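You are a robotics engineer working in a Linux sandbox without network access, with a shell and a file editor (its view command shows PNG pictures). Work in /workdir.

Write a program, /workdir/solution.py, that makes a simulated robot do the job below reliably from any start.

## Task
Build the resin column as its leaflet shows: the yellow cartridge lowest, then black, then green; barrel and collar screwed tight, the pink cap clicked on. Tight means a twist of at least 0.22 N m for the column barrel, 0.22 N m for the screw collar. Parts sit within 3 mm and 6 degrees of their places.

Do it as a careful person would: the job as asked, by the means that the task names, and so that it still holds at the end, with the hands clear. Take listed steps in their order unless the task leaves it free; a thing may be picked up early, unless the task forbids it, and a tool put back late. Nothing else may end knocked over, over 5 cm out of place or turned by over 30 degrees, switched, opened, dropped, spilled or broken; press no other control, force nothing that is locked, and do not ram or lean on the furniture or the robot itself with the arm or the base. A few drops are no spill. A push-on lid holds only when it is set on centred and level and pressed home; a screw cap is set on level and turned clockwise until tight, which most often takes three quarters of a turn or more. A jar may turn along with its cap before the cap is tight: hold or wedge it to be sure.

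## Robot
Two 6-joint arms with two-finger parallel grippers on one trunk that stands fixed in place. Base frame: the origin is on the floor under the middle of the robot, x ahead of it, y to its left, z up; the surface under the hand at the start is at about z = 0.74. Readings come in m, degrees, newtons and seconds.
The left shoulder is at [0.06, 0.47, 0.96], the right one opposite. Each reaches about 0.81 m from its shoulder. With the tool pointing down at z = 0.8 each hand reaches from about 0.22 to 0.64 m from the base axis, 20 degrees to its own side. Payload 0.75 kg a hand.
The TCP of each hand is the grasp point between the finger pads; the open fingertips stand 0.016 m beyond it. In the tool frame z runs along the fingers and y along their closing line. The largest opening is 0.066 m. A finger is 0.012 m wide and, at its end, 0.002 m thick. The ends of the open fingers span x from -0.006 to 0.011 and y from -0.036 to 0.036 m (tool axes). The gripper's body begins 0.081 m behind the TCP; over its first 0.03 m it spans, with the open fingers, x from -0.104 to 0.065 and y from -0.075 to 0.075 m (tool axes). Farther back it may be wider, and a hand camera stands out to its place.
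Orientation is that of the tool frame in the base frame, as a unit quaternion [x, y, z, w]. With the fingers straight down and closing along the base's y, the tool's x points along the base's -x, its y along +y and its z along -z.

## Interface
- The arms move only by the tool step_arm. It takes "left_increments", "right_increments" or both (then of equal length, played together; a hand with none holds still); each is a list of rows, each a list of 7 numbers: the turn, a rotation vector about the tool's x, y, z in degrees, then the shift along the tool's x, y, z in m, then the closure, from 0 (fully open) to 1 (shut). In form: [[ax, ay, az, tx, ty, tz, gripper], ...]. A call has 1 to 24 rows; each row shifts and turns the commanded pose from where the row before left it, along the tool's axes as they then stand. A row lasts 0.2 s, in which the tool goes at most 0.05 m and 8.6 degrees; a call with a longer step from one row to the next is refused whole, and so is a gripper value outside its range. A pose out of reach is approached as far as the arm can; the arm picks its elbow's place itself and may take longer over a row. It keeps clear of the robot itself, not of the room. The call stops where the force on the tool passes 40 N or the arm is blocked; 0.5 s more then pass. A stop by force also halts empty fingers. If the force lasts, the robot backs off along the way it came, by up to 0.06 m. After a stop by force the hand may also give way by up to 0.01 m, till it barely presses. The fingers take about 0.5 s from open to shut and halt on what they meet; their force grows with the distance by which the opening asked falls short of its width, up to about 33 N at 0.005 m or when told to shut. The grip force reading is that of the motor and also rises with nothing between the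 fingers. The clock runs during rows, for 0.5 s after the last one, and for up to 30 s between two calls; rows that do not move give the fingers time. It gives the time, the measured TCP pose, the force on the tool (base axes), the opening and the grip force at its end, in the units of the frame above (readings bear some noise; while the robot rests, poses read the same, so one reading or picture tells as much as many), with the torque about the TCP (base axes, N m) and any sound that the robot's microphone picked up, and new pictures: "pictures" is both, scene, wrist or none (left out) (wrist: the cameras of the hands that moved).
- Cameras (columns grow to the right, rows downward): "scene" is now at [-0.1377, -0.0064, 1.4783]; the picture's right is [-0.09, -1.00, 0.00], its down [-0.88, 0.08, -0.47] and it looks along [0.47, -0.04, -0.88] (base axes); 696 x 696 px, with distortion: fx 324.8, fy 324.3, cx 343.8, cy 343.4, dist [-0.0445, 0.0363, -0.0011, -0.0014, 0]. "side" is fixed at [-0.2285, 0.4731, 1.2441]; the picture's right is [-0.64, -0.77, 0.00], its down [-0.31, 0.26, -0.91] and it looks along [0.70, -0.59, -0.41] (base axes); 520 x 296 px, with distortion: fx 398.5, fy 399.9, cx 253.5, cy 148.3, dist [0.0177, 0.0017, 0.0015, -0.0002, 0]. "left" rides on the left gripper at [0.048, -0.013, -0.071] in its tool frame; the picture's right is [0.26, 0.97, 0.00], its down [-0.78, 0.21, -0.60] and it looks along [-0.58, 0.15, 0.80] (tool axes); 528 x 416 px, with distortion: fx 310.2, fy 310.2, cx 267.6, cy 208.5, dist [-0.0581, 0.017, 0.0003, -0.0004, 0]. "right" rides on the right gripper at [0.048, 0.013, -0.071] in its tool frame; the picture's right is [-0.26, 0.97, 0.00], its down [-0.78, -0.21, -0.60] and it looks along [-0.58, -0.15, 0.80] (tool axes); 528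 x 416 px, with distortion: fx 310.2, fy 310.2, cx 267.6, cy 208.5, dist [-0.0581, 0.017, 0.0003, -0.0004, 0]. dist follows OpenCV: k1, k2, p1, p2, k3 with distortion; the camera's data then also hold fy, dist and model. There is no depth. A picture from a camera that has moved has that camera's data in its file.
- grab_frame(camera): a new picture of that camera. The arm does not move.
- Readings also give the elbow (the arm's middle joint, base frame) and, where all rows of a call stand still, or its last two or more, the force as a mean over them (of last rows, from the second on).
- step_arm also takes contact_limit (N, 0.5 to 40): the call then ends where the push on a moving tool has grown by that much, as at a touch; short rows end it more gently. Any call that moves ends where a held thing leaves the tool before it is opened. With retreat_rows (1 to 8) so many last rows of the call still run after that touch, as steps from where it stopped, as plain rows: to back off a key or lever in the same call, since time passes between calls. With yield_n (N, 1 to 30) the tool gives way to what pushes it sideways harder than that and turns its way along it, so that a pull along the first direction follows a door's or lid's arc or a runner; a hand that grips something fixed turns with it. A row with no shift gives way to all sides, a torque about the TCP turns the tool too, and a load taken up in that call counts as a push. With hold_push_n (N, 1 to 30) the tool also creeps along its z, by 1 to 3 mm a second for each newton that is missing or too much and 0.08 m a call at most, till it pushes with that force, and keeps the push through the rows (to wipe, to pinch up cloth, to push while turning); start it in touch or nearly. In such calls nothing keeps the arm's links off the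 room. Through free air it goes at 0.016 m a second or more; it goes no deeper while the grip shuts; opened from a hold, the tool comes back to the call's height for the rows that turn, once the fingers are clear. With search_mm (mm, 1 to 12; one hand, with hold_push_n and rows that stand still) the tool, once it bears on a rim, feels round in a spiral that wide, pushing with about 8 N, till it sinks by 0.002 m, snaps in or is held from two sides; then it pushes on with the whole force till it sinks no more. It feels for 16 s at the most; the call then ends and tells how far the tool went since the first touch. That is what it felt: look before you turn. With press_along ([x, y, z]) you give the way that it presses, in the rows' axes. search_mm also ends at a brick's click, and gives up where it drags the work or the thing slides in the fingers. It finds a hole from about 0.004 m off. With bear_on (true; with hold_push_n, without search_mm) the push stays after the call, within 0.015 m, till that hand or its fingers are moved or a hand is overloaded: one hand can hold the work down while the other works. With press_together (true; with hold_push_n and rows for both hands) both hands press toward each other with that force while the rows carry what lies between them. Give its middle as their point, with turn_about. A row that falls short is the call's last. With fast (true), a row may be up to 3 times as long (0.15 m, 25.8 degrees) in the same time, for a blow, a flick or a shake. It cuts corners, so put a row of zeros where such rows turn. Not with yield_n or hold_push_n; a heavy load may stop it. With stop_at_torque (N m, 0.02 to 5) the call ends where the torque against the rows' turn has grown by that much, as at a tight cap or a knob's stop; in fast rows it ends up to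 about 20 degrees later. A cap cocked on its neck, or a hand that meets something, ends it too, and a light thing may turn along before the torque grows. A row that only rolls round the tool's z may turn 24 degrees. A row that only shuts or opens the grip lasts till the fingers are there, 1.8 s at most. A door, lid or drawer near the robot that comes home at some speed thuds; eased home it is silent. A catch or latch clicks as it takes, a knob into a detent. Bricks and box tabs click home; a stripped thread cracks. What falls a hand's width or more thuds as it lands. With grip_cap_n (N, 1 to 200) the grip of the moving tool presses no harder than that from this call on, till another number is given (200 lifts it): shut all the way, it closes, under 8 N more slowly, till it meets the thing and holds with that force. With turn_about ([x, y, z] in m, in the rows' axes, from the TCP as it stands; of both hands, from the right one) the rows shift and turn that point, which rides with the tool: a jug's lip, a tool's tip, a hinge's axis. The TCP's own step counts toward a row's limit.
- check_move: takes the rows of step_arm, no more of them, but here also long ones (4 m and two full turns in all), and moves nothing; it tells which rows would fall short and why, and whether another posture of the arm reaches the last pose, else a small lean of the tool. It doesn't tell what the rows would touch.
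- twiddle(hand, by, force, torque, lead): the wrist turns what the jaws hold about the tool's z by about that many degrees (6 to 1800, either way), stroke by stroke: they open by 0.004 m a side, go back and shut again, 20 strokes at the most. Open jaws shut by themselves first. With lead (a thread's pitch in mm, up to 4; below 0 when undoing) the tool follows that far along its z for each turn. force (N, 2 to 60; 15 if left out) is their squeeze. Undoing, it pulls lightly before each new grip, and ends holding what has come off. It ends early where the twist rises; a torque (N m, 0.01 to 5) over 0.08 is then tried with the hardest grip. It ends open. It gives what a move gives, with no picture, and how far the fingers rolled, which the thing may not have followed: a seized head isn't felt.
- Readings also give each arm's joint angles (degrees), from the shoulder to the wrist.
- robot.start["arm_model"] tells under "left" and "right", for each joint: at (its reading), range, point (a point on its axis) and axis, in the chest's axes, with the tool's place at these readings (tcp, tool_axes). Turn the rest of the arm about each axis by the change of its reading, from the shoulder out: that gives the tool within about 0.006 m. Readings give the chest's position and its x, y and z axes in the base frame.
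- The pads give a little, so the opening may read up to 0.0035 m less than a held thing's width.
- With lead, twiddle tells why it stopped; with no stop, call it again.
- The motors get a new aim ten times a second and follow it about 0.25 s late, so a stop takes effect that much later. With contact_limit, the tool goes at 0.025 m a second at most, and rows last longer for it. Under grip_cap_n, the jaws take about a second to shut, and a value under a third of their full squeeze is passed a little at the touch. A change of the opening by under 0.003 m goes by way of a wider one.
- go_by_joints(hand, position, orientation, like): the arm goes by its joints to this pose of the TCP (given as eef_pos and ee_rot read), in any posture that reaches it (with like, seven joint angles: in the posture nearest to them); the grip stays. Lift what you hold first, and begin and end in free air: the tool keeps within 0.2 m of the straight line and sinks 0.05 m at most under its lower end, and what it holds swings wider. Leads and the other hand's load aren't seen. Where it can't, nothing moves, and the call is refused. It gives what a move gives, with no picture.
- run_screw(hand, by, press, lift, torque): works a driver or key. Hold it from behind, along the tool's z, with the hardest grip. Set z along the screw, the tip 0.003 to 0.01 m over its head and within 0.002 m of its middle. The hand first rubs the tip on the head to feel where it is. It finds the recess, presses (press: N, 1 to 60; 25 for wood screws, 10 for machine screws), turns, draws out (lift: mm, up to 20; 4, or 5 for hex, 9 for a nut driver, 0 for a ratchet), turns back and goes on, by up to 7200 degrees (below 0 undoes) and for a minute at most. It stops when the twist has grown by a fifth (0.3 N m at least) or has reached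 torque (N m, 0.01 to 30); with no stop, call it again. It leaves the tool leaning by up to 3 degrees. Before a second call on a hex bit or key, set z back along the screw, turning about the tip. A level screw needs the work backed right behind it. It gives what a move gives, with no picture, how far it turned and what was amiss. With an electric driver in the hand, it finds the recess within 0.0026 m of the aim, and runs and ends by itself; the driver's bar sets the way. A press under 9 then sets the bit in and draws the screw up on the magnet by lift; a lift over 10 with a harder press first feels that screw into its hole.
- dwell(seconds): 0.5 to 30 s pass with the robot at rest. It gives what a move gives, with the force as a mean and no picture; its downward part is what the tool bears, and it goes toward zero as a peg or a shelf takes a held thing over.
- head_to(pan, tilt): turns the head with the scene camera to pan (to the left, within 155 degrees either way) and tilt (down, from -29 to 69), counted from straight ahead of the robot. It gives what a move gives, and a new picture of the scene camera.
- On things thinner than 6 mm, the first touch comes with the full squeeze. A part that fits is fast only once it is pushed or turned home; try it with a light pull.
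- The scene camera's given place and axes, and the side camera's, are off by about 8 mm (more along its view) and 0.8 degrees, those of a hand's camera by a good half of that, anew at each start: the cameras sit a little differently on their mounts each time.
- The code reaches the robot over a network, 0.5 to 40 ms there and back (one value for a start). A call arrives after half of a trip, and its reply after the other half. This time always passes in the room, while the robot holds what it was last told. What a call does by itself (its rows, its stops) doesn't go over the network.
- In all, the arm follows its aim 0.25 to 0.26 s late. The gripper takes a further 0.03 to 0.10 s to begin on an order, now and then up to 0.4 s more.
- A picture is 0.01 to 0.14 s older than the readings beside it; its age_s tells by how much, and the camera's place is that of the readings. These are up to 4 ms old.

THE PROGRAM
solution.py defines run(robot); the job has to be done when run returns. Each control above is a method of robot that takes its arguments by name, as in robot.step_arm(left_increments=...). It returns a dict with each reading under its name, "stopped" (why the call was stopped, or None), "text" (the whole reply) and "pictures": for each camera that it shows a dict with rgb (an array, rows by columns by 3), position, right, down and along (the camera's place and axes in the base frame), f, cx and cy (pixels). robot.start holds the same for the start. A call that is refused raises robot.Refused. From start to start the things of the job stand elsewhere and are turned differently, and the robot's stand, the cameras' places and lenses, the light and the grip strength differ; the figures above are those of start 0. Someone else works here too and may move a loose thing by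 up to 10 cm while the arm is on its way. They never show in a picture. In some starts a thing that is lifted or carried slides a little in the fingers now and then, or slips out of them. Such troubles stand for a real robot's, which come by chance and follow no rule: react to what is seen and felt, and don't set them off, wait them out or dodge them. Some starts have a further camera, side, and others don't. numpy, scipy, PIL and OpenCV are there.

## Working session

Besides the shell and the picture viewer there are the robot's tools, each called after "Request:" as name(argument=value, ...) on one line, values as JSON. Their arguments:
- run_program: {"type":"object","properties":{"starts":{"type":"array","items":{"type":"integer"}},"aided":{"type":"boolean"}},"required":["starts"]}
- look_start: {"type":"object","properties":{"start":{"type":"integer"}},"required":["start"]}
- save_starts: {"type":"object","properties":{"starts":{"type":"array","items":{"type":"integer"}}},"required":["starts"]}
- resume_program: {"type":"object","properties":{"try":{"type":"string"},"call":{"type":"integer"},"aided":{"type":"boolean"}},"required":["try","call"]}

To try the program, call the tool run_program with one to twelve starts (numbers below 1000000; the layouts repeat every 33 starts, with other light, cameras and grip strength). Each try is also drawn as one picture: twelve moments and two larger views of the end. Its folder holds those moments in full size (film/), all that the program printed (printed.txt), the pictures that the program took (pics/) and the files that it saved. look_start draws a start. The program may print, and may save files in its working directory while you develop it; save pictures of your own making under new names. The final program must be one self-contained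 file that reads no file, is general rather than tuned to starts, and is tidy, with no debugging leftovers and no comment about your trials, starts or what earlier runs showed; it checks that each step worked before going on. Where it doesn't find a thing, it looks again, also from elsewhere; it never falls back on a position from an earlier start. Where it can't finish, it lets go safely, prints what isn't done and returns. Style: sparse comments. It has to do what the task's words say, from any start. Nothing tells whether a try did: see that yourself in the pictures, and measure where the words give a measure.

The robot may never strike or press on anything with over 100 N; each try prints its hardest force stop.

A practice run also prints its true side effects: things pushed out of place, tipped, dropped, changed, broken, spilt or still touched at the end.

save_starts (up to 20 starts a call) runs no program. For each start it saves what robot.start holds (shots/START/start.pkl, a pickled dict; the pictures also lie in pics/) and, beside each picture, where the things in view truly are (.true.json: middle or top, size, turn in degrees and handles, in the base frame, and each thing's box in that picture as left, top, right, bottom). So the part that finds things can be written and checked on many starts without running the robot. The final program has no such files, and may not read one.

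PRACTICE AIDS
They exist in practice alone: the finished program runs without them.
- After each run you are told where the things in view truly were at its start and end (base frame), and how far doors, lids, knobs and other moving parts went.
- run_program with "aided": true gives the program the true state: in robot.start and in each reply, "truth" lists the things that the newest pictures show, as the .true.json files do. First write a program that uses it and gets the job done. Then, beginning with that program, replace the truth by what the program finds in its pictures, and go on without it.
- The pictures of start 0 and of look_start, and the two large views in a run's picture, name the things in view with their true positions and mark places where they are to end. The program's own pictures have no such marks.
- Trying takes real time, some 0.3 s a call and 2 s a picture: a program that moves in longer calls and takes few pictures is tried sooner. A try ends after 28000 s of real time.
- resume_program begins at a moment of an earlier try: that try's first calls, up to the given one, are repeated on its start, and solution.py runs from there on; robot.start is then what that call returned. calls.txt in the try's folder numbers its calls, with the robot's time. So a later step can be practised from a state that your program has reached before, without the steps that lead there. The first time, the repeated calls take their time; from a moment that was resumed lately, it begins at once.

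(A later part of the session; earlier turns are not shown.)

```bash
cd /workdir && cat src/i_job.py | head -520
```

```text
class Hand:
    """One part's way into the column, in one arm's fingers."""

    def __init__(self, job, part, move):
        self.room, self.scout, self.planner = job.room, job.scout, job.planner
        self.part, self.move, self.arm = part, move, move.arm
        self.axis = (self.room.axis if move.spot is None else move.spot) @ upright(0, move.turn)
        self.scout.use(self.arm)

    def goal(self, z, turn=0):
        """The tool's pose that has the held part on the axis, with its underside at z."""
        return self.axis @ upright(z, turn) @ inv(self.arm.grasp)

    @property
    def height(self):
        return (inv(self.axis) @ self.arm.pose @ self.arm.grasp)[2, 3]

    def seize(self, hold, opening):
        """Takes the part with the tool at this pose in its frame, looking at it twice on the way."""
        arm, part, views, expected = self.arm, self.part, [], self.part.centre
        for back in (45, 18):
            T = arm.within(part.pose @ hold @ upright(-back))
            views.append(arm.go(*([T] if views else self.room.route(arm, T)), speed=100 if views else 200, look=True))
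            found = self.scout.finder.follow_up(part, views)
            if found.score < .15:
                part.sure = False
                raise Setback('the %s is not where it was' % part.name)
            part.pose = found.pose
            if np.linalg.norm(part.centre - expected) > 9:
                raise Setback('the %s has moved' % part.name)
            arm.spread(opening)
        T = part.pose @ hold
        part.failed_grasps.append((arm, T))
        arm.go(T @ upright(-3), T, speed=40)
        arm.settle([0, 0, TIP], put(T, [0, 0, TIP]), 1.2, .5 if part.thin else 1)
        if (span(arm.pose, T) > [4, 5]).any():
            raise Setback('the hand does not get to the %s' % part.name)
        arm.held, arm.grasp = part, inv(arm.pose) @ part.pose
        arm.shut(part.force)
        self.check_hold()
        part.failed_grasps.clear()

    def pick(self):
        arm, part = self.arm, self.part
        self.seize(part.hold(self.move.azimuth, self.move.tilt), part.opening)
        arm.grasp = arm.grasp @ upright(0, self.move.azimuth)
        arm.grasp[1, 3] -= put(arm.grasp, part.height * UP)[1]
        if not part.turned:
            self.gauge(arm.go(arm.within(frame(25 * UP) @ arm.pose), speed=60, look=True))

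    def check_hold(self):
        if not self.arm.gripping:
            raise Setback('the %s is not in the fingers' % self.part.name)

    def gauge(self, picture):
        """Measures how the held part sits in the fingers, where it may slide or swing; tells how far it has."""
        self.check_hold()
        before, shape = self.arm.grasp, self.part.shape
        near = fit(shape, [picture], before, [1, 1, .7, 1, 1, .01], camera=picture.mount)
        pinch = upright(self.part.height)
        starts = [before @ pinch @ step([x, 0, z, 0, swing, 0]) @ inv(pinch)
                  for x, z, swing in [(0, 0, -12), (0, 0, 12), *product((-3, 0, 3), (-6, -3, 0), [0])]]
        far = best(fit(shape, [picture], T, [4, .7, 4, 1, 8, .01], camera=picture.mount) for T in starts)
        found = far if far.score > near.score + .08 else near
        if found.score < .3:
            raise Setback('the %s has shifted in the fingers' % self.part.name)
        self.arm.grasp = found.pose
        return span(before, found.pose)[0]

    def vantage(self, z):
        """The goal at this height, drawn back till the camera has the column's mouth in view."""
        for back in range(0, 100, 10):
            T = frame(-back * self.axis[:3, 0]) @ self.goal(z)
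            _, down, depth = put(inv(T @ self.arm.mount) @ self.axis, self.part.mouth * UP)
            if down / depth > -.65:
                break
        return T

    def align(self, high, low):
        """Brings the held part over the column, measuring both with the same camera."""
        arm, foot, views = self.arm, self.room.foot, []
        shape = self.scout.column(2 if self.part.name == 'luer cap' else 1)
        if not all(self.room.roomy(arm, self.goal(z)) for z in (high, low)):
            raise Setback('the %s sits askew in the fingers' % self.part.name)
        for _ in range(2):
            T = self.goal(low) if views else self.vantage(high)
            views.append(arm.go(*([T] if views else self.room.route(arm, T)), speed=40 if views else 140, look=True))
            self.gauge(views[-1])
            agreement, foot = fit(shape, views, foot, [1.5, 1.5, .3, .05, .05, .3], (5, 3, 2), prior=self.room.foot)
            if agreement < .3:
                raise Setback('the column is not where it was')
            self.axis = frame(foot[:3, 3]) @ upright(0, self.move.turn)

    def hover(self, z, level):
        """Holds the part still over the column, and again if it has slid on the way."""
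        for _ in range(3):
            self.arm.go(self.goal(z), speed=25)
            self.arm.settle(self.arm.grasp[:3, 3], put(self.axis, z * UP), level, .8)
            if self.gauge(self.arm.wait(look=True)) < .6:
                return

    def enter(self, mouth):
        """Sets the held part on the mouth and stirs it there, pressing lightly, till it sinks in."""
        for _ in range(3):
            self.hover(mouth + 1.5, .8)
            for radius, push in ((0, 3), (1, 3), (2, 4)):
                ring = circle(radius, 0, 10)[0] if radius else []
                picture = self.arm.follow([frame(d) @ self.goal(mouth - 1.5) for d in [0 * UP, *ring, 0 * UP]],
                                          push=push, look=True)
                self.gauge(picture)
                if self.height < mouth - 2.5:
                    return
            self.gauge(self.arm.go(self.goal(mouth + 4), speed=25, look=True))
        raise Setback('the %s does not go in' % self.part.name)

    def sink(self, z):
        """Lowers the held part along the column's axis, as far as z or as it goes."""
        while self.height > z + 1:
            aim = max(z, self.height - 6)
            self.arm.go(self.goal(aim), speed=15)
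            if aim == z or self.height > aim + 2.5:
                return

    def swing(self, start, end, force):
        """Opens, goes round the part from one (azimuth, tilt) to another and grips it there."""
        arm, part, z = self.arm, self.part, self.part.level()
        arm.spread(part.width + 12)
        grips = [start, start, *np.linspace(start, end, int(abs(np.subtract(end, start)).max() / 10) + 2)]
        poses = [self.axis @ upright(z) @ part.hold(*grip) for grip in grips]
        arm.follow(poses)
        arm.settle([0, 0, TIP], put(poses[-1], [0, 0, TIP]), 2, 2)
        arm.grasp = inv(arm.pose) @ self.axis @ upright(z, end[0])
        arm.shut(force)
        self.check_hold()

    def screw(self):
        """Turns the part home in strokes, gripping so lightly that the fingers slip before the foot turns."""
        arm, part, move = self.arm, self.part, self.move
        azimuth, tilt = self.planner.firm_grip(arm, part)
        firm, light, grip = (azimuth - move.turn, tilt), 450 / part.width, None
        while part.turned < 2 * RUN_DOWN:
            if grip:
                self.swing(grip, (0, move.tilt), light)
            else:
                arm.shut(light)
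            sweep = int(np.clip(RUN_DOWN - part.turned, 30, move.sweep))
            angles = np.linspace(0, sweep, sweep // 6 + 1)[1:]
            arm.follow([self.goal(part.level(a), -a) for a in angles], push=3)
            part.turned += sweep
            grip = (-sweep, move.tilt)
            for _ in range(4 * (part.turned >= RUN_DOWN or arm.roll_torque < -.1)):
                self.swing(grip, firm, 33)
                grip, (torque, gave) = firm, self.twist()
                part.fast = torque > .3 and gave < 3
                if part.fast:
                    return
                if torque < .08:
                    break
        raise Setback('the %s does not get tight' % part.name)

    def twist(self):
        """Twists with a set torque, pressing down so that the foot stays; tells the torque met and the turn."""
        arm, before = self.arm, self.arm.pose
        for twist in (.3, .45, .45, .45):
            lead = arm.strain(arm.q, [0, 0, TIP], 9, twist)
            arm.play([arm.q + lead / 2] + [arm.q + lead] * 3)
            torque = -arm.roll_torque
            if twist > .3 and torque < .08:
                break
        gave = abs(unstep(inv(before) @ arm.pose)[5])
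        arm.play([arm.q] * 2)
        return torque, gave

    def click(self):
        """Presses the cap down, harder and harder, till it is heard to take."""
        arm, part = self.arm, self.part
        for push in (4, 8, 12, 17, 22, 28):
            if arm.latched or not -4 < self.height - part.seat < (6 if push < 10 else 3):
                break
            if push == 8:
                arm.shut(33)
            arm.play([arm.q + arm.strain(arm.q, arm.grasp[:3, 3], push)] * 3)
        if not arm.latched:
            raise Setback('the cap does not click')
        arm.play([arm.q + arm.strain(arm.q, arm.grasp[:3, 3], 5)] * 2)
        arm.let_go()
        part.fast = arm.latched

    def insert(self):
        part = self.part
        if part.name == 'screw collar':
            self.align(200, 180)
            self.enter(167)
        else:
            self.align(part.mouth + 14, part.mouth + 4)
        if part.thin:
            self.hover(part.mouth + .8, .4)
        elif part.name == 'column barrel':
            self.hover(part.mouth + 1, .7)
        else:
            self.enter(part.mouth)
            fingertips = put(inv(self.arm.grasp), TIP * UP)[2]
            self.sink(part.seat + 3 if part.screwed else max(part.seat, BARREL_TOP + 4 - fingertips))

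    def assemble(self):
        self.arm.latched = False
        if not self.part.turned:
            self.insert()
        if self.part.name == 'luer cap':
            return self.click()
        if self.part.screwed:
            self.screw()
        self.arm.let_go()

    def set_down(self):
        arm = self.arm
        self.gauge(arm.go(*self.room.route(arm, frame(12 * UP) @ self.goal(0)), speed=140, look=True))
        arm.go(frame(.5 * UP) @ self.goal(0), speed=20)
        arm.let_go()
        self.scout.place(self.part, self.move.spot)


def persist(action, tries=4):
    for _ in range(tries - 1):
        try:
            return action()
        except Setback as setback:
            print(setback)
    return action()


class Job:
    def __init__(self, robot):
        self.arms = [Arm(robot, name) for name in ('right', 'left')]
        self.parts = [Part(name) for name in SEATS]
        self.room = Room(self.parts)
        self.planner = Planner(self.arms, self.room)
        self.scout = Scout(robot, self.arms, self.room)

    def put_away(self, arm):
        """Stands a held part on a free spot, as it hangs in the fingers."""
        part = arm.held
        arm.go(arm.within(frame(30 * UP) @ arm.pose), speed=40)
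        spots = self.planner.spots(self.room.posts([part]))
        T = arm.pose @ arm.grasp
        lowest = np.r_[put(T, part.shape.middle)[:2], put(T, part.shape.rims)[:, 2].min()]
        options = [frame(spot + UP, rot([0, 0, turn])) @ frame(-lowest) @ arm.pose
                   for spot in spots for turn in range(-60, 61, 20)]
        B = min(options, key=lambda B: self.room.cost(arm, B, part.opening, self.room.posts([part])))
        arm.go(*self.room.route(arm, arm.within(frame(12 * UP) @ B)), speed=140)
        arm.go(arm.within(B), speed=20)

    def back_off(self):
        """After a setback: leaves the fingers empty and clear, and the part at rest."""
        for arm in self.arms:
            if arm.held and arm.gripping and not (arm.held.turned or arm.held.fast):
                try:
                    self.put_away(arm)
                except Setback as setback:
                    print(setback)
            if arm.held:
                arm.let_go()

    def check(self, part):
        """Looks whether a part that was let go at the column has taken its place."""
        T = self.scout.inspect(part)
        if T is None or tilt_of(T) > 5 or part.turned > RUN_DOWN and T[2, 3] > part.seat + 3:
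            part.turned, part.fast = 0, False
        part.turned = min(part.turned, RUN_DOWN)
        if T is not None:
            seated = np.linalg.norm(T[:3, 3] - part.seat * UP) < 2.5 and tilt_of(T) < 5
            part.fitted = seated and (part.fast or not (part.screwed or part.name == 'luer cap'))
            self.scout.place(part, self.room.axis @ (upright(part.seat) if part.fitted else T))

    def fetch(self, part):
        """Gets a part out of an awkward place, or else takes away what stands next to it."""
        pinch = self.planner.any_pinch(part)
        if pinch is None:
            part.sure = False
            near = [p for p in self.parts if p.sure and not p.fitted and np.linalg.norm(p.centre - part.centre) < 110]
            for other in sorted(near, key=lambda p: np.linalg.norm(p.centre - part.centre) - p.shape.height / 2):
                if self.planner.plan(other, aside=True):
                    return self.carry(other, aside=True)
            raise Setback('the %s is out of reach' % part.name)
        arm, T = pinch
        Hand(self, part, NO_MOVE._replace(arm=arm, turn=0)).seize(inv(part.pose) @ T, part.opening - 2)
        self.put_away(arm)
        arm.let_go()

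    def carry(self, part, **options):
        """One move of the part: into the column or to a better spot."""
        if not part.sure:
            self.scout.locate(part)
        move = self.planner.plan(part, **options)
        if move is None:
            return self.fetch(part)
        hand = Hand(self, part, move._replace(azimuth=move.turn) if part.turned else move)
        hand.pick()
        if move.spot is None:
            hand.assemble()
        else:
            hand.set_down()

    def install(self, part):
        troubled = False
        for _ in range(12):
            try:
                if not part.sure and part.pose is not None and self.room.off_axis(part.centre) < 60:
                    self.check(part)
                elif troubled:
                    self.scout.face_column(part)
                if part.fitted:
                    return
                troubled = False
                self.carry(part)
            except Setback as setback:
                print(setback)
                troubled = True
                self.back_off()
        raise Missing('the %s does not take its place' % part.name)

    def clear_way(self, part):
        """Moves a part that the grown column would shield from both hands."""
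        for _ in range(3):
            try:
                if not part.sure:
                    self.scout.locate(part)
                if self.planner.plan(part, tall=True):
                    return
                self.carry(part, aside=True)
            except Setback as setback:
                print(setback)
                self.back_off()

    def assemble(self):
        for i, part in enumerate(self.parts):
            if part.name == 'column barrel' and not part.fitted:
                for later in self.parts[i + 1:]:
                    self.clear_way(later)
            self.install(part)

    def build(self):
        for arm in self.arms:
            arm.anchor()
        for stage in (self.scout.get_bearings, self.scout.take_stock):
            persist(stage)
        self.assemble()

    def withdraw(self):
        self.back_off()
        if self.scout.active:
            self.scout.park(self.scout.active)


def run(robot):
    job = Job(robot)
    for stage in (job.build, job.withdraw):
        try:
            stage()
        except (Setback, Missing, robot.Refused) as trouble:
            print('Stopping:', trouble)
    missing = [part.name for part in job.parts if not part.fitted]
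    print('Not fitted: ' + ', '.join(missing) if missing else 'The column is built.')
```

```bash
cd /workdir && cat src/c_vision.py src/d_arm.py src/e_calib.py
```

```text
# Middle and half range of red over green, blue over both, and lightness: logarithms, against the board's grey.
PAINTS = {
    'white': ([.04, -.08, .4], [.07, .065, 1.1]), 'clear': ([.01, -.04, .55], [.11, .1, .7]),
    'cream': ([.09, -.26, .5], [.08, .08, .8]),
    'red': ([.8, -.55, -.2], [.4, .27, 1]), 'pink': ([1, -.05, -.1], [.7, .27, 1.3]),
    'yellow': ([.18, -1.2, -.2], [.22, .75, 1.2]), 'green': ([-.6, -.08, -.5], [.45, .25, 1.1]),
    'blue': ([-.15, .8, -.5], [.27, .5, 1.3]), 'black': ([.02, 0, -1.5], [.18, .2, .95]),
}
Match = namedtuple('Match', 'score pose')


def slopes(rgb, blur):
    """The products xx, xy and yy of the colour gradient, so scaled that faint edges count too."""
    soft = cv2.GaussianBlur(rgb, (0, 0), blur)
    gx, gy = cv2.Sobel(soft, -1, 1, 0) / 8, cv2.Sobel(soft, -1, 0, 1) / 8
    products = np.stack([(gx * gx).mean(2), (gx * gy).mean(2), (gy * gy).mean(2)])
    return products / (products[0] + products[2] + 4)


class Picture:
    def __init__(self, data, arm=None):
        self.rgb = np.ascontiguousarray(data['rgb'], np.float32)
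        self.focal = np.array([data['f'], data.get('fy', data['f'])])
        self.centre = np.array([data['cx'], data['cy']])
        self.dist = np.array(data.get('dist', [0] * 5), float)
        self.size = np.array(self.rgb.shape[1::-1])
        axes = np.array([data['right'], data['down'], data['along']], float).T
        self.given = frame(1000 * np.array(data['position']), Rotation.from_matrix(axes).as_matrix())
        self.arm = arm
        if arm:
            self.q, self.mount, self.fingers = arm.q.copy(), arm.mount, Fingers(arm.opening)
            self.load = arm.held and (arm.held.shape, arm.grasp.copy())

    @cached_property
    def pose(self):
        return self.arm.true(self.q) @ self.mount if self.arm else self.given

    def pixels(self, points):
        """Pixels of points in the camera's frame, and which of them lie in the picture."""
        xy = points[..., :2] / np.maximum(points[..., 2:], 1)
        x, y = xy[..., 0], xy[..., 1]
        k1, k2, p1, p2, k3 = self.dist
        r2 = x * x + y * y
        k = 1 + r2 * (k1 + r2 * (k2 + r2 * k3))
        bent = np.stack([x * k + 2 * p1 * x * y + p2 * (r2 + 2 * x * x),
                         y * k + 2 * p2 * x * y + p1 * (r2 + 2 * y * y)], -1)
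        uv = bent * self.focal + self.centre
        return uv, (points[..., 2] > 15) & (r2 < 3) & ((uv > 3) & (uv < self.size - 4)).all(-1)

    def sample(self, uv, image=None):
        uv = uv.astype(np.float32)
        return cv2.remap(self.rgb if image is None else image, uv[..., 0], uv[..., 1], cv2.INTER_LINEAR,
                         borderMode=cv2.BORDER_REPLICATE)

    @cached_property
    def tones(self):
        r, g, b = np.log((cv2.GaussianBlur(self.rgb, (0, 0), .8) + 6) / (self.arm.grey + 6)).transpose(2, 0, 1)
        return np.dstack([r - g, b - (r + g) / 2, (r + g + b) / 3]).astype(np.float32)

    def painted(self, uv, paint):
        middle, half = np.float32(PAINTS[paint])
        return np.exp(-np.square(np.square((self.sample(uv, self.tones) - middle) / half)).sum(-1))

    def shows(self, points, shape=None, others=()):
        """Pixels of points in the camera's frame, and which of them nothing hides."""
        uv, ok = self.pixels(points)
        ok[ok] = ~self.screened(points[ok], shape)
        for other, T in others:
            back = inv(T) @ self.pose
            ok[ok] = ~other.hides(put(back, points[ok]), back[:3, 3], -.5)
        return uv, ok

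    def screened(self, points, shape=None):
        """Which points of the camera's frame lie behind the fingers or behind what they hold."""
        if not self.arm or isinstance(shape, Fingers):
            return np.zeros(len(points), bool)
        hidden = self.fingers.hides(put(self.mount, points), self.mount[:3, 3])
        if self.load and self.load[0] is not shape:
            back = inv(self.load[1]) @ self.mount
            hidden |= self.load[0].hides(put(back, points), back[:3, 3], -1.5)
        return hidden

    def trace(self, shape, C, others=()):
        """The outline of a shape whose pose in the camera's frame is C: points, pixels and normals."""
        points, tangents = shape.outline(inv(C)[:3, 3])
        uv, ok = self.shows(put(C, points), shape, others)
        along = unit(self.pixels(put(C, points + .1 * tangents))[0] - uv)
        return points[ok], uv[ok], along[ok, ::-1] * [-1, 1]

    def edges(self, uv, normals, band):
        """Offset of the best colour edge across each outline point, and how clear and parallel that edge is."""
        k = np.arange(-band - 1.5, band + 1.6, .5)
        comb = uv[:, None] + k[:, None] * normals[:, None]
        before, middle, after = (self.sample(comb + s * (normals[:, ::-1] * [-1, 1])[:, None]) for s in (-1.4, 0, 1.4))
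        strip = (before + middle + after) / 3
        slope = (strip[:, 4:] - strip[:, :-4] + strip[:, 3:-1] - strip[:, 1:-3]) / 2
        g, k = np.sqrt((slope ** 2).mean(2)), k[3:-3]
        peak = (g[:, 1:-1] >= g[:, :-2]) & (g[:, 1:-1] > g[:, 2:])
        merit = peak * np.sqrt(g[:, 1:-1]) * np.exp(-(k / band) ** 2)
        i, rows = merit.argmax(1), np.arange(len(uv))
        a, b, c = g[rows, i], g[rows, i + 1], g[rows, i + 2]
        askew = ((after - before)[rows, i + 3] ** 2).mean(1)
        sure = np.clip(b / 10, 0, 1) * (merit.max(1) > 0) * b * b / (b * b + askew + 1e-6)
        return k[i] + (.25 * (a - c) / np.minimum(a - 2 * b + c, -1e-6)).clip(-.5, .5), sure

    def evidence(self, shape, C, band, others=()):
        """Normal equations for a small step of the shape in its own frame, and each edge's agreement."""
        points, uv, normals = self.trace(shape, C, others)
        if len(points) < 6:
            return np.zeros((6, 6)), np.zeros(6), np.zeros(0)
        offset, sure = self.edges(uv, normals, band)
        seen = put(C, points)
        across = normals * self.focal / seen[:, 2:]
        pull = np.c_[across, -(across * seen[:, :2]).sum(1) / seen[:, 2]] @ C[:3, :3]
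        J = np.c_[pull, np.radians(np.cross(points, pull))]
        weight = sure ** 2 / (1 + (4 * offset / band) ** 2) / max(1, band / 2) ** 2
        return J.T @ (weight[:, None] * J), J.T @ (weight * offset), sure * np.exp(-(offset / 1.5) ** 2)

    def shift(self, shape, C, reach, others=()):
        """C moved across the view to where its outline best meets edges, within reach pixels."""
        _, uv, normals = self.trace(shape, C, others)
        if len(uv) < 6:
            return C
        padded = np.pad(slopes(self.rgb, 1.3), ((0, 0), (reach, reach), (reach, reach)))
        n = 2 * reach + 1
        score = np.zeros((n, n))
        for (x, y), (a, b) in zip(uv.round().astype(int), normals):
            xx, xy, yy = padded[:, y:y + n, x:x + n]
            score += (a * a - .3) * xx + 2 * a * b * xy + (b * b - .3) * yy
        best = np.array(np.unravel_index(score.argmax(), score.shape))[::-1] - reach
        depth = put(C, [0, 0, getattr(shape, 'height', 0) / 2])[2]
        return frame(np.r_[best / self.focal * depth, 0]) @ C


def fit(shape, views, T, spread, bands=(6, 3, 2), others=(), prior=None, camera=None):
    """Fits a pose to the edges in the pictures. Spread is the prior's, in the shape's frame; with a camera pose
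    given, T is in that frame of reference."""
    prior = T if prior is None else prior
    stiffness = np.diag(1 / np.asarray(spread, float) ** 2)
    for band in np.repeat(bands, 2):
        H, g, agreement = stiffness.copy(), stiffness @ unstep(inv(T) @ prior), []
        for picture in views:
            h, b, a = picture.evidence(shape, inv(picture.pose if camera is None else camera) @ T, band, others)
            H, g = H + h, g + b
            agreement += list(a)
        T = T @ step(np.linalg.solve(H, g))
    return Match(sum(agreement) / (len(agreement) + 5), T)


MOUNT = {'left': [48, -13, -71, -31.2, -23.96, 72.36], 'right': [48, 13, -71, -25.68, -33.37, 100.8]}
JOINT_LOW, JOINT_HIGH = np.array([-170, -85, 10, -165, -100, -168]), np.array([170, 80, 150, 165, 118, 168])
MAX_STRETCH = 594
FRICTION = np.array([.13, .7, .33, .15, .17, .12])  # degrees by which a sliding joint trails its aim
STIFFNESS = np.array([92, 265, 227, 70, 165, 9.3])  # N m a radian
FULL_OPENING = 66.


class Setback(Exception):
    """A step went wrong and may be tried again."""


class Missing(Exception):
    """The job cannot go on."""


def sag(q):
    forearm = np.cos(np.radians(q[1] + q[2] - 90))
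    hand = np.cos(np.radians(q[1] + q[2] - 90 + q[4] * np.cos(np.radians(q[3]))))
    return np.array([0, .43 * np.sin(np.radians(q[1])) + .8 * forearm + .2 * hand,
                     .42 * forearm + .3 * hand, 0, .15 * hand, 0])


class Arm:
    """One arm. q are its joints as read; the true tool and camera follow from the calibrated offsets."""

    def __init__(self, robot, name):
        self.robot, self.name, self.side = robot, name, np.sign(SHOULDER[name][1])
        self.errors = np.zeros(12)
        self.held = self.grasp = self.grey = None
        self.closure, self.latched = 0., False
        self.take(robot.start)

    @property
    def mount(self):
        return step(MOUNT[self.name]) @ step(self.errors[6:])

    @property
    def pose(self):
        return self.true(self.q)

    @property
    def gripping(self):
        return -4.5 < self.opening - self.held.width < (10 if self.held.stubby else 3.5)

    def true(self, q):
        return forward(self.name, q + self.errors[:6])

    def joints(self, T):
        return inverse(self.name, T) - self.errors[:6]

    def take(self, reply):
        self.reply = reply
        axes = Rotation.from_quat(reply[self.name + '_ee_rot']).as_matrix()
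        self.q = inverse(self.name, frame(1000 * np.array(reply[self.name + '_eef_pos']), axes))
        self.opening = 1000 * reply[self.name + '_opening']
        self.roll_torque = axes[:, 2] @ reply[self.name + '_wrist_torque']
        for sound in re.findall(r'\b(snap|click|pop)\b', reply['text']):
            self.latched = sound != 'pop'

    def anchor(self):
        """Gives the arm an absolute aim, so that the steps that follow can be counted from it."""
        T, self.target = forward(self.name, self.q - sag(self.q)), self.q
        position, quaternion = (T[:3, 3] / 1000).round(4), Rotation.from_matrix(T[:3, :3]).as_quat().round(3)
        self.aim = frame(1000 * position, Rotation.from_quat(quaternion).as_matrix())
        self.take(self.robot.go_by_joints(hand=self.name, position=position.tolist(), orientation=quaternion.tolist(),
                                          like=self.reply[self.name + '_joint angles']))

    def jacobian(self, q, point):
        """Motion of a point of the tool frame (mm) and of the tool's axes (degrees) for a degree of each joint."""
        T = self.true(q)
        moved = [self.true(q + d) for d in np.eye(6) / 100]
        return 100 * np.array([np.r_[put(B, point) - put(T, point), T[:3, :3] @ unstep(inv(T) @ B)[3:]] for B in moved]).T

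    def strain(self, q, point, push, twist=0):
        """Joint leads that press a point down with push (N) and twist it clockwise (N m)."""
        J = self.jacobian(q, point)
        return -np.degrees((np.degrees(J[2]) / 1000 * push + J[5] * twist) / STIFFNESS)

    def send(self, rows, look=False, **options):
        for i in range(0, len(rows), 24):
            pictures = 'wrist' if look and i + 24 >= len(rows) else 'none'
            batch = [row + [self.closure] for row in rows[i:i + 24]]
            self.take(self.robot.step_arm(**{self.name + '_increments': batch}, pictures=pictures, **options))
            if self.reply['stopped']:
                why = self.reply['stopped']
                self.anchor()
                raise Setback(why)
        return Picture(self.reply['pictures'][self.name], self) if look else None

    def play(self, targets, look=False, **options):
        """Aims the joints at each target in turn, with the sag allowed for; may return a picture."""
        rows, self.target = [], targets[-1]
        for q in targets:
            B = forward(self.name, q - sag(q))
            for left in range(int(max(span(self.aim, B) / [48, 8.3])) + 1, 0, -1):
                x = unstep(inv(self.aim) @ blend(self.aim, B, 1 / left))
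                turn, shift = x[3:].round(2), (x[:3] / 1000).round(4)  # the robot's own resolution
                rows.append([*turn.tolist(), *shift.tolist()])
                self.aim = self.aim @ step(np.r_[1000 * shift, turn])
        return self.send(rows, look, **options)

    def follow(self, poses, look=False, push=0, **options):
        """Goes through the poses, one a row, leading each joint by its friction."""
        path = np.array([self.q] + [self.joints(T) for T in poses])
        lead, targets = np.zeros(6), []
        for q, change in zip(path[1:], np.diff(path, axis=0)):
            lead = np.where(abs(change) > .02, np.sign(change) * FRICTION, lead)
            extra = self.strain(q, [0, 0, TIP], push) if push else 0
            targets += [q - change + .8 * lead + extra] * (not targets) + [q + lead + extra]
        return self.play(targets + targets[-1:] + [path[-1]], look, **options)

    def go(self, *waypoints, speed=120, look=False, **options):
        poses, A = [], self.pose
        for B in waypoints:
            n = int(max(*span(A, B) * [1, 4], 4 * abs(self.joints(A) - self.joints(B))[5]) / speed * 5) + 2
            poses += self.way(A, B, [s * (.5 + s * (1.5 - s)) for s in np.arange(1, n + 1) / n])
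            A = B
        picture = self.follow(poses, look, **options)
        if (span(self.pose, poses[-1]) > [25, 12]).any():
            self.anchor()
            raise Setback('the %s arm falls short' % self.name)
        return picture

    def way(self, A, B, shares):
        """Poses on the straight line from A to B, turning the way round that the wrist can."""
        a, b = self.joints(A), self.joints(B)
        return [self.within(frame(blend(A, B, s)[:3, 3], self.true(a + s * (b - a))[:3, :3])) for s in shares]

    def within(self, T):
        """T, or a pose near it that the arm can take."""
        w = T[:3, 3] - HAND * T[:3, 2] - SHOULDER[self.name]
        excess = np.linalg.norm(w) - MAX_STRETCH - 4
        q = self.joints(frame(-max(excess, 0) * unit(w * [1, 1, 0])) @ T)
        return self.true(q.clip(JOINT_LOW - 1, JOINT_HIGH + 1))

    def settle(self, point, goal, level=.5, height=.8, tries=10):
        """Nudges the big joints till a point of the tool frame is at the goal."""
        trim = np.zeros(3)
        for attempt in range(tries):
            miss = goal - put(self.pose, point)
            if np.hypot(miss[0], miss[1]) < level * (1 + attempt / tries) and abs(miss[2]) < height:
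                return True
            J = self.jacobian(self.q, point)[:3, :3]
            turn = np.linalg.solve(J, miss)
            needed = np.linalg.norm(J * turn / [[level], [level], [height]], axis=0) > .6
            trim = .7 * trim + .3 * turn * needed * (attempt > 0)
            lead = (np.sign(turn) * FRICTION[:3] + trim) * needed
            target = np.r_[self.q[:3] + turn, self.target[3:]]
            self.play([target + np.r_[lead, 0, 0, 0]] * 2 + [target])
        return False

    def wait(self, rows=1, look=False, **options):
        return self.send([[0.] * 6] * rows, look, **options)

    def spread(self, opening=FULL_OPENING):
        """Sets the opening that the fingers take during the next rows."""
        self.closure = float(np.clip(1 - opening / FULL_OPENING, 0, 1))

    def open(self, opening=FULL_OPENING, look=False):
        self.spread(opening)
        return self.wait(2, look)

    def shut(self, force, look=False):
        self.closure = 1.
        return self.wait(2, look, grip_cap_n=force)

    def let_go(self):
        part, self.held = self.held, None
        part.pose, part.sure = self.pose @ self.grasp, False
        self.open(part.opening)
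        self.go(self.within(frame(35 * UP) @ self.pose), speed=70)
        self.spread()


ERROR_SPREAD = np.array([1, .7, .7, 2, 1, 1.5, 3, 3, 7, .5, .5, .5])
VIEW_NOISE = np.diag([.15, .15, .15, .08, .08, .08]) ** 2


class Calibration:
    """Joint offsets, camera mounts and the foot's pose, from all sightings of the foot and the fingers."""

    def __init__(self, arms, foot):
        self.arms, self.guess = arms, foot
        self.place = np.zeros(4)
        self.sightings, self.misfit = [], 0

    @property
    def foot(self):
        return self.guess @ step([*self.place[:3], 0, 0, self.place[3]])

    def expected(self, arm, q):
        return inv(arm.mount) if q is None else inv(arm.true(q) @ arm.mount) @ self.foot

    def add(self, picture, shape, reach=0, others=()):
        """Adds a sighting of the foot (or of the fingers); tells whether the shape was there."""
        q = None if isinstance(shape, Fingers) else picture.q
        C = self.expected(picture.arm, q)
        if reach:
            C = picture.shift(shape, C, reach, others)
        spread = [4, 4, 4, 1.5, 1.5, 1.5] if reach else [1, 1, 1, .5, .5, .5]
        bands = (24, 12, 6, 3, 2) if q is None else (10, 5, 3, 2) if reach else (4, 2)
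        agreement, C = fit(shape, [picture], C, spread, bands, others, camera=np.eye(4))
        H, g, edges = picture.evidence(shape, C, 2, others)
        if agreement < .5 or edges.sum() < 30:
            return False
        soften = np.linalg.inv(np.eye(6) + H @ VIEW_NOISE)
        self.sightings.append((picture.arm, q, C, soften @ H, soften @ g))
        self.solve()
        return True

    def solve(self):
        def assign(x):
            self.place = x[24:]
            for i, arm in enumerate(self.arms):
                arm.errors = x[12 * i:12 * i + 12]

        def misfits(x):
            assign(x)
            return np.array([unstep(inv(C) @ self.expected(arm, q)) for arm, q, C, _, _ in self.sightings])

        x = np.concatenate([arm.errors for arm in self.arms] + [self.place])
        stiffness = 1 / np.r_[ERROR_SPREAD, ERROR_SPREAD, 20, 20, 8, 3] ** 2
        for _ in range(2):
            now = misfits(x)
            slopes = np.stack([(misfits(x + d) - now) * 100 for d in np.eye(len(x)) / 100], -1)
            H, g = np.diag(stiffness), -stiffness * x
            for (_, _, _, h, b), J, e in zip(self.sightings, slopes, now):
                H, g = H + J.T @ h @ J, g + J.T @ (b - h @ e)
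            x = x + np.linalg.solve(H, g)
        self.misfit = np.linalg.norm(misfits(x)[:, :2], axis=1).max()
```

```bash
cd /workdir && cat src/f_plan.py
```

```text
# Where each part is pinched: height on the part, its width there, depth behind the fingertips, force.
GRIPS = {
    'large frit': (2.3, 40, .5, 12), 'seal ring': (1.8, 40, .5, 12), 'small frit': (2.3, 32, .5, 12),
    'yellow cartridge': (23, 32, 3.5, 15), 'black cartridge': (23, 32, 3.5, 15), 'green cartridge': (23, 32, 3.5, 15),
    'column barrel': (101, 40, 3.5, 20), 'column head': (25, 13, 3.5, 15),
    'screw collar': (12, 50, 3.5, 20), 'luer cap': (10, 13, 2.5, 15),
}
COLOURS = {
    'large frit': 'cream', 'seal ring': 'red', 'column barrel': 'clear', 'yellow cartridge': 'yellow',
    'black cartridge': 'black', 'green cartridge': 'green', 'small frit': 'cream', 'column head': 'white',
    'screw collar': 'blue', 'luer cap': 'pink',
}
# Height of each part's underside in the finished column, over the foot's underside.
SEATS = {
    'large frit': 46, 'seal ring': 50, 'column barrel': 53, 'yellow cartridge': 53, 'black cartridge': 83,
    'green cartridge': 113, 'small frit': 143, 'column head': 149, 'screw collar': 146.5, 'luer cap': 183,
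}
# Height of the underside as the part meets what it goes into or over; the barrel's top for the others.
MOUTHS = {'large frit': RIM, 'seal ring': RIM, 'column barrel': RIM, 'screw collar': 162, 'luer cap': 191}
BARREL_TOP = 159
PITCH, RUN_DOWN = 2, 745  # of the threads: mm a turn, and the degrees that bring a part down on its seat
CHASSIS_FRONT, CHASSIS_TOP = 198, 835

Move = namedtuple('Move', 'cost arm tilt azimuth spot turn sweep')
NO_MOVE = Move(np.inf, *[None] * 6)


class Part:
    def __init__(self, name):
        self.name, self.shape, self.seat = name, SHAPES[name], SEATS[name]
        self.height, self.width, self.depth, self.force = GRIPS[name]
        self.mouth = MOUTHS.get(name, BARREL_TOP)
        self.paint = COLOURS[name]
        self.thin, self.stubby = self.shape.height < 6, abs(self.shape.height - self.width) < 4
        self.screwed = name in ('column barrel', 'screw collar')
        self.outer = self.screwed or name == 'column head'
        self.pose = None
        self.sure = self.fitted = self.fast = False
        self.turned, self.failed_grasps = 0, []

    @property
    def centre(self):
        return put(self.pose, self.shape.middle)

    @property
    def opening(self):
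        return min(self.width + 16, FULL_OPENING)

    def doubt(self, arm, T):
        """A cost on grasps like those that have failed."""
        return 60 * sum(by is arm and (span(A, T) < 20).all() for by, A in self.failed_grasps)

    def level(self, more=0):
        """The height of a screwed part's underside after so many more degrees."""
        return self.seat + max(0, RUN_DOWN - self.turned - more) / 360 * PITCH

    def hold(self, azimuth, tilt):
        """The tool's pose in the part's frame."""
        pinch = [3.3 + 3.9 * np.clip(tilt / 20, -1, 1) * self.thin, 0, TIP - self.depth]
        return frame([0, 0, self.height], lean(azimuth, tilt)) @ frame(-np.array(pinch))


def allowed(q):
    return (q > JOINT_LOW).all() and (q < JOINT_HIGH).all() and abs(q[4]) > 12


@lru_cache
def hand_spheres(opening):
    balls = []
    for side in (-1, 1):
        for d in (1, 5, 11, 20, 32, 46, 62, 80):
            r = .9 + .168 * min(d, 60)
            y = side * (opening / 2 + .097 * d + r)
            balls += [[x, y, TIP - d, r] for x in np.linspace(r - 1.65 - .354 * min(d, 60), 8.18 + .202 * d - r, 3)]
    balls += [[x, y, -102, 22] for x in (-14, 14) for y in (-56, -28, 0, 28, 56)]
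    balls += [[x, y, z, 25] for x in (-50, -80) for y in (-9, 9) for z in (-106, -132)]
    balls += [[-96, y, -89, 11] for y in (-20, 0, 20)]
    balls += [[48, y, -73, 19] for y in (-13, 13)] + [[0, 0, z, 40] for z in (-140, -170, -200)]
    return np.array(balls, float)


class Room:
    """What the hands have to keep clear of."""

    def __init__(self, parts, foot=None):
        self.parts = parts
        self.foot = self.board = foot
        self.rails = np.zeros((0, 3))

    @property
    def axis(self):
        return frame(self.foot[:3, 3])

    def floor(self, points, margin=0):
        """The height of the table, the board or the foot's plate under the points."""
        board = (abs(put(inv(self.board), points)[..., :2] + [30, 0]) - [135, 270]).max(-1) < margin
        plate = abs(put(inv(self.foot), points)[..., :2]).max(-1) - PLATE < margin
        return self.board[2, 3] + np.where(plate, PLATE_TOP, -BOARD * ~board)

    def off_axis(self, point):
        return np.linalg.norm((point - self.foot[:3, 3])[..., :2], axis=-1)

    def flat(self, T, radius):
        return np.ptp(self.floor(put(T, circle(radius, 0, 12)[0]))) == 0

    def move_foot(self, T):
        self.foot = frame([*T[:2, 3], self.board[2, 3]], rot([0, 0, unstep(T)[5]]))
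        for part in self.parts:
            if part.fitted:
                part.pose = self.axis @ upright(part.seat)

    def posts(self, ignore=()):
        """Upright cylinders round everything: x, y, radius, top."""
        x, y, z = self.foot[:3, 3]
        posts = [[x, y, 25, z + RIM], [*put(self.foot, [-35, 0, 0])[:2], 12, z + 36]]
        for part in self.parts:
            if part.pose is not None and part not in ignore:
                points = put(part.pose, part.shape.rims)
                reach = np.hypot(*(points[:, :2] - part.centre[:2]).T).max()
                posts.append([*part.centre[:2], reach, points[:, 2].max()])
        return np.array(posts)

    def clearance(self, arm, T, balls, posts, strays=()):
        """Gaps from the hand at T to posts and chassis, to the table (strays may be anywhere) and to the leaflet."""
        q = arm.joints(T)
        elbow = SHOULDER[arm.name] + UPPER * (rot([0, 0, q[0]]) @ rot([0, q[1], 0]))[:, 2]
        forearm = np.linspace(T[:3, 3] - HAND * T[:3, 2], elbow, 8)
        points = np.r_[put(T, balls[:, :3]), forearm]
        radii = np.r_[balls[:, 3], np.full(8, 36)]
        aside = np.linalg.norm(points[:, None, :2] - posts[:, :2], axis=2) - posts[:, 2]
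        above = points[:, 2:] - posts[:, 3]
        gaps = np.where((aside > 0) & (above > 0), np.hypot(aside, above), np.maximum(aside, above))
        chassis = np.maximum(points[:, 0] - CHASSIS_FRONT, points[:, 2] - CHASSIS_TOP)
        x, y, z = (points - self.board[:3, 3]).T
        off_plate = self.off_axis(points) + radii > 65
        on_rails = (np.linalg.norm(points[:, None, :2] - self.rails[:, :2], axis=2) < self.rails[:, 2] + 10).any(1)
        clutter = np.max([45 * (abs(y) > 285), 10 * (on_rails & (radii > 10)),
                          max([part.shape.height for part in strays] + [0]) * off_plate], 0)
        table = points[:, 2] - self.floor(points, radii + 1) - clutter
        leaflet = 125 + .4 * z - x
        return [(gap - radii).min() for gap in (np.minimum(gaps.min(1), chassis), table, leaflet)]

    def cost(self, arm, T, opening, posts, lifts=(0, 25)):
        """How awkward it is to work at T; infinite where it cannot be done."""
        raised = [frame(lift * UP) @ T for lift in lifts]
        far = max(stretch(arm.name, A) for A in raised)
        q = arm.joints(T)
        if far > MAX_STRETCH or not allowed(q):
            return np.inf
        balls = hand_spheres(opening)
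        things, table, leaflet = np.min([self.clearance(arm, A, balls, posts) for A in raised], 0)
        if things < 3 or table < .3:
            return np.inf
        return (max(0, far - 570) + 2 * max(0, 15 - things) + 1.5 * max(0, -leaflet) + max(0, 35 - abs(q[4]))
                + .1 * abs(q[5]) + .1 * abs(q[3]))

    def roomy(self, arm, T):
        """Whether the arm can take what it holds to T."""
        gaps = self.clearance(arm, T, hand_spheres(arm.held.width), self.posts([arm.held]))
        return stretch(arm.name, T) < MAX_STRETCH + 4 and allowed(arm.joints(T)) and min(gaps[:2]) > 0

    def route(self, arm, B):
        """Waypoints to B: up, across at the lowest height that is clear, and down."""
        A, balls = arm.pose, hand_spheres(FULL_OPENING)
        if arm.held:
            balls = np.r_[balls, np.pad(put(arm.grasp, arm.held.shape.rims), ((0, 0), (0, 1)))]
        posts = self.posts([arm.held])
        loose = [part for part in self.parts if not (part.fitted or part.turned or part is arm.held)]
        for z in np.arange(max(A[2, 3], B[2, 3]), 1150, 15):
            ends = [arm.within(frame((z - T[2, 3]) * UP) @ T) for T in (A, B)]
            n = int(np.linalg.norm(unstep(inv(A) @ B) * [1, 1, 1, 2, 2, 2]) / 15) + 2
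            path = arm.way(*ends, np.linspace(0, 1, n))
            gaps = np.array([self.clearance(arm, T, balls, posts, loose)[:2] for T in path])
            if (gaps.min(0) >= np.minimum(12, gaps[[0, -1]].min(0) - .5)).all() and gaps.min() > 2:
                break
        return [T for T, end in zip(ends, (A, B)) if abs(T[2, 3] - end[2, 3]) > 1] + [B]


class Planner:
    """Chooses the arm and the grasp, and a spot to set a part down where it can't be fitted in one go."""

    def __init__(self, arms, room):
        self.arms, self.room = arms, room

    def grasp(self, arm, part, pose, tilt, posts):
        """The cheapest azimuth for holding the part at this pose: (cost, azimuth)."""
        options = [(np.inf, 0)]
        for azimuth in range(-180, 180, 15):
            T = pose @ part.hold(azimuth, tilt)
            if T[2, 2] < -.5 and abs(T[2, 1]) < .4:
                cost = self.room.cost(arm, T, part.opening, posts) + 60 * abs(T[2, 1]) + part.doubt(arm, T)
                options.append((cost, azimuth))
        return min(options)

    def fitting(self, arm, part, tilt, posts):
        """The cheapest way to bring the part to the column: (cost, azimuth, degrees to turn from there)."""
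        turns = bearing(arm.name, self.room.foot[:3, 3]) + np.arange(60, -61, -10)
        mouth = self.room.axis @ upright(part.mouth)
        costs = [self.room.cost(arm, mouth @ part.hold(turn, tilt), part.opening, posts, (5, 15)) for turn in turns]
        steps = range(4, 12) if part.screwed else [0]
        return min((max(costs[i:i + n + 1]) + (400 / n if n else 0) + .3 * tilt + 2 * max(0, tilt - 30), turns[i], 10 * n)
                   for n in steps for i in range(len(turns) - n))

    def direct(self, part, pose, posts, endings):
        moves = []
        for (arm, tilt), (cost, turn, sweep) in endings.items():
            if cost < np.inf:
                more, azimuth = self.grasp(arm, part, pose, tilt, posts)
                moves.append(Move(cost + more, arm, tilt, azimuth, None, turn, sweep))
        return min(moves, key=lambda move: move.cost, default=NO_MOVE)

    def spots(self, posts):
        """A few free places on the board, the handiest first."""
        grid = put(self.room.board, [[x, y, 0] for x in range(-135, 70, 15) for y in range(-225, 226, 15)])
        taken = np.array([*posts[:, :3], *self.room.rails, [*self.room.foot[:2, 3], 72]])
        free = (np.linalg.norm(grid[:, None, :2] - taken[:, :2], axis=2) - taken[:, 2]).min(1)
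        far = np.max([np.linalg.norm(grid - shoulder, axis=1) for shoulder in SHOULDER.values()], 0)
        chosen = []
        for i in np.argsort(far - 5 * np.minimum(free, 55)):
            if free[i] > 32 and len(chosen) < 4 and all(np.linalg.norm(grid[i] - spot) > 50 for spot in chosen):
                chosen.append(grid[i])
        return chosen

    def relays(self, part, posts, endings, lying):
        tilts = [side * t for side in (1, -1) for t in (range(45, 140, 15) if lying else range(10, 56, 5))]
        picks = {(arm, t): self.grasp(arm, part, part.pose, t, posts) for arm in self.arms for t in tilts}
        for spot in self.spots(posts):
            for yaw in range(0, 360, 45) if lying else [0]:
                pose = frame(spot)
                if lying:
                    pose = frame(spot + part.shape.radius * UP, rot([0, 0, yaw]) @ rot([0, 90, 0]))
                    pose = pose @ frame(-part.shape.middle)
                    onward = min(self.grasp(arm, part, pose, t, posts)[0] for arm in self.arms for t in (-45, 45))
                else:
                    onward = self.direct(part, pose, posts, endings).cost
                for (arm, tilt), (cost, azimuth) in picks.items():
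                    if cost + onward < np.inf:
                        more, turn = self.grasp(arm, part, pose, tilt, posts)
                        yield Move(cost + more + onward + 45, arm, tilt, azimuth, pose, turn, 0)

    def firm_grip(self, arm, part):
        """The azimuth and tilt for the last twist: steep, so that the wrist's roll gives it and feels it."""
        posts, straight = self.room.posts([part]), bearing(arm.name, self.room.foot[:3, 3])
        seat = self.room.axis @ upright(part.seat)
        return min(product(straight + np.arange(-30, 31, 10), range(0, 50, 5)), key=lambda grip: (
            self.room.cost(arm, seat @ part.hold(*grip), part.opening, posts, (6,))
            + 4 * grip[1] + .5 * abs(grip[0] - straight)))

    def any_pinch(self, part):
        """The arm and tool pose for just getting hold of the part: across it or, if it is stubby, end to end."""
        posts, axis, stubby, options = self.room.posts([part]), part.pose[:3, 2], part.stubby, []
        for arm, azimuth, tilt, cant in product(self.arms, range(-180, 180, 8), range(-45, 51, 5), (-12, 0, 12)):
            R = lean(azimuth, tilt) @ rot([cant, 0, 0])
            askew = np.degrees(np.arcsin(min(1, abs(R[:, 1] @ axis))))
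            ends = stubby and askew > 45
            askew = 90 - askew if ends else askew
            point = part.centre if stubby else put(part.pose, part.height * UP)
            point = point + part.width / 3 * UP * stubby * (ends or abs(axis[2]) > .8)
            T = frame(point, R) @ frame([-3.3 - 3 * np.clip(tilt / 20, -1, 1), 0, 1.5 - TIP])
            if askew < 22 + 10 * stubby:
                cost = self.room.cost(arm, T, part.opening - 2, posts) + 2 * askew + abs(cant) + part.doubt(arm, T)
                options.append((cost, arm, T))
        cost, arm, T = min(options, key=lambda option: option[0])
        return (arm, T) if cost < np.inf else None

    def plan(self, part, tall=False, aside=False):
        """The next move for the part. Tall: as if it were its turn; aside: to a spot in any case."""
        parts = self.room.parts
        posts = self.room.posts(parts[:parts.index(part) + 1] if tall else [part])
        endings = {(arm, t): self.fitting(arm, part, t, posts) for arm in self.arms for t in range(10, 46, 5)}
        if tall:
            posts = np.r_[posts, [[*self.room.foot[:2, 3], 25, self.room.foot[2, 3] + part.mouth]]]
        best = NO_MOVE if aside else self.direct(part, part.pose, posts, endings)
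        for lying in (False, True):
            if best.cost > (1e6 if lying else 90):
                best = min([best, *self.relays(part, posts, endings, lying)], key=lambda move: move.cost)
        return best if best.cost < np.inf else None
```

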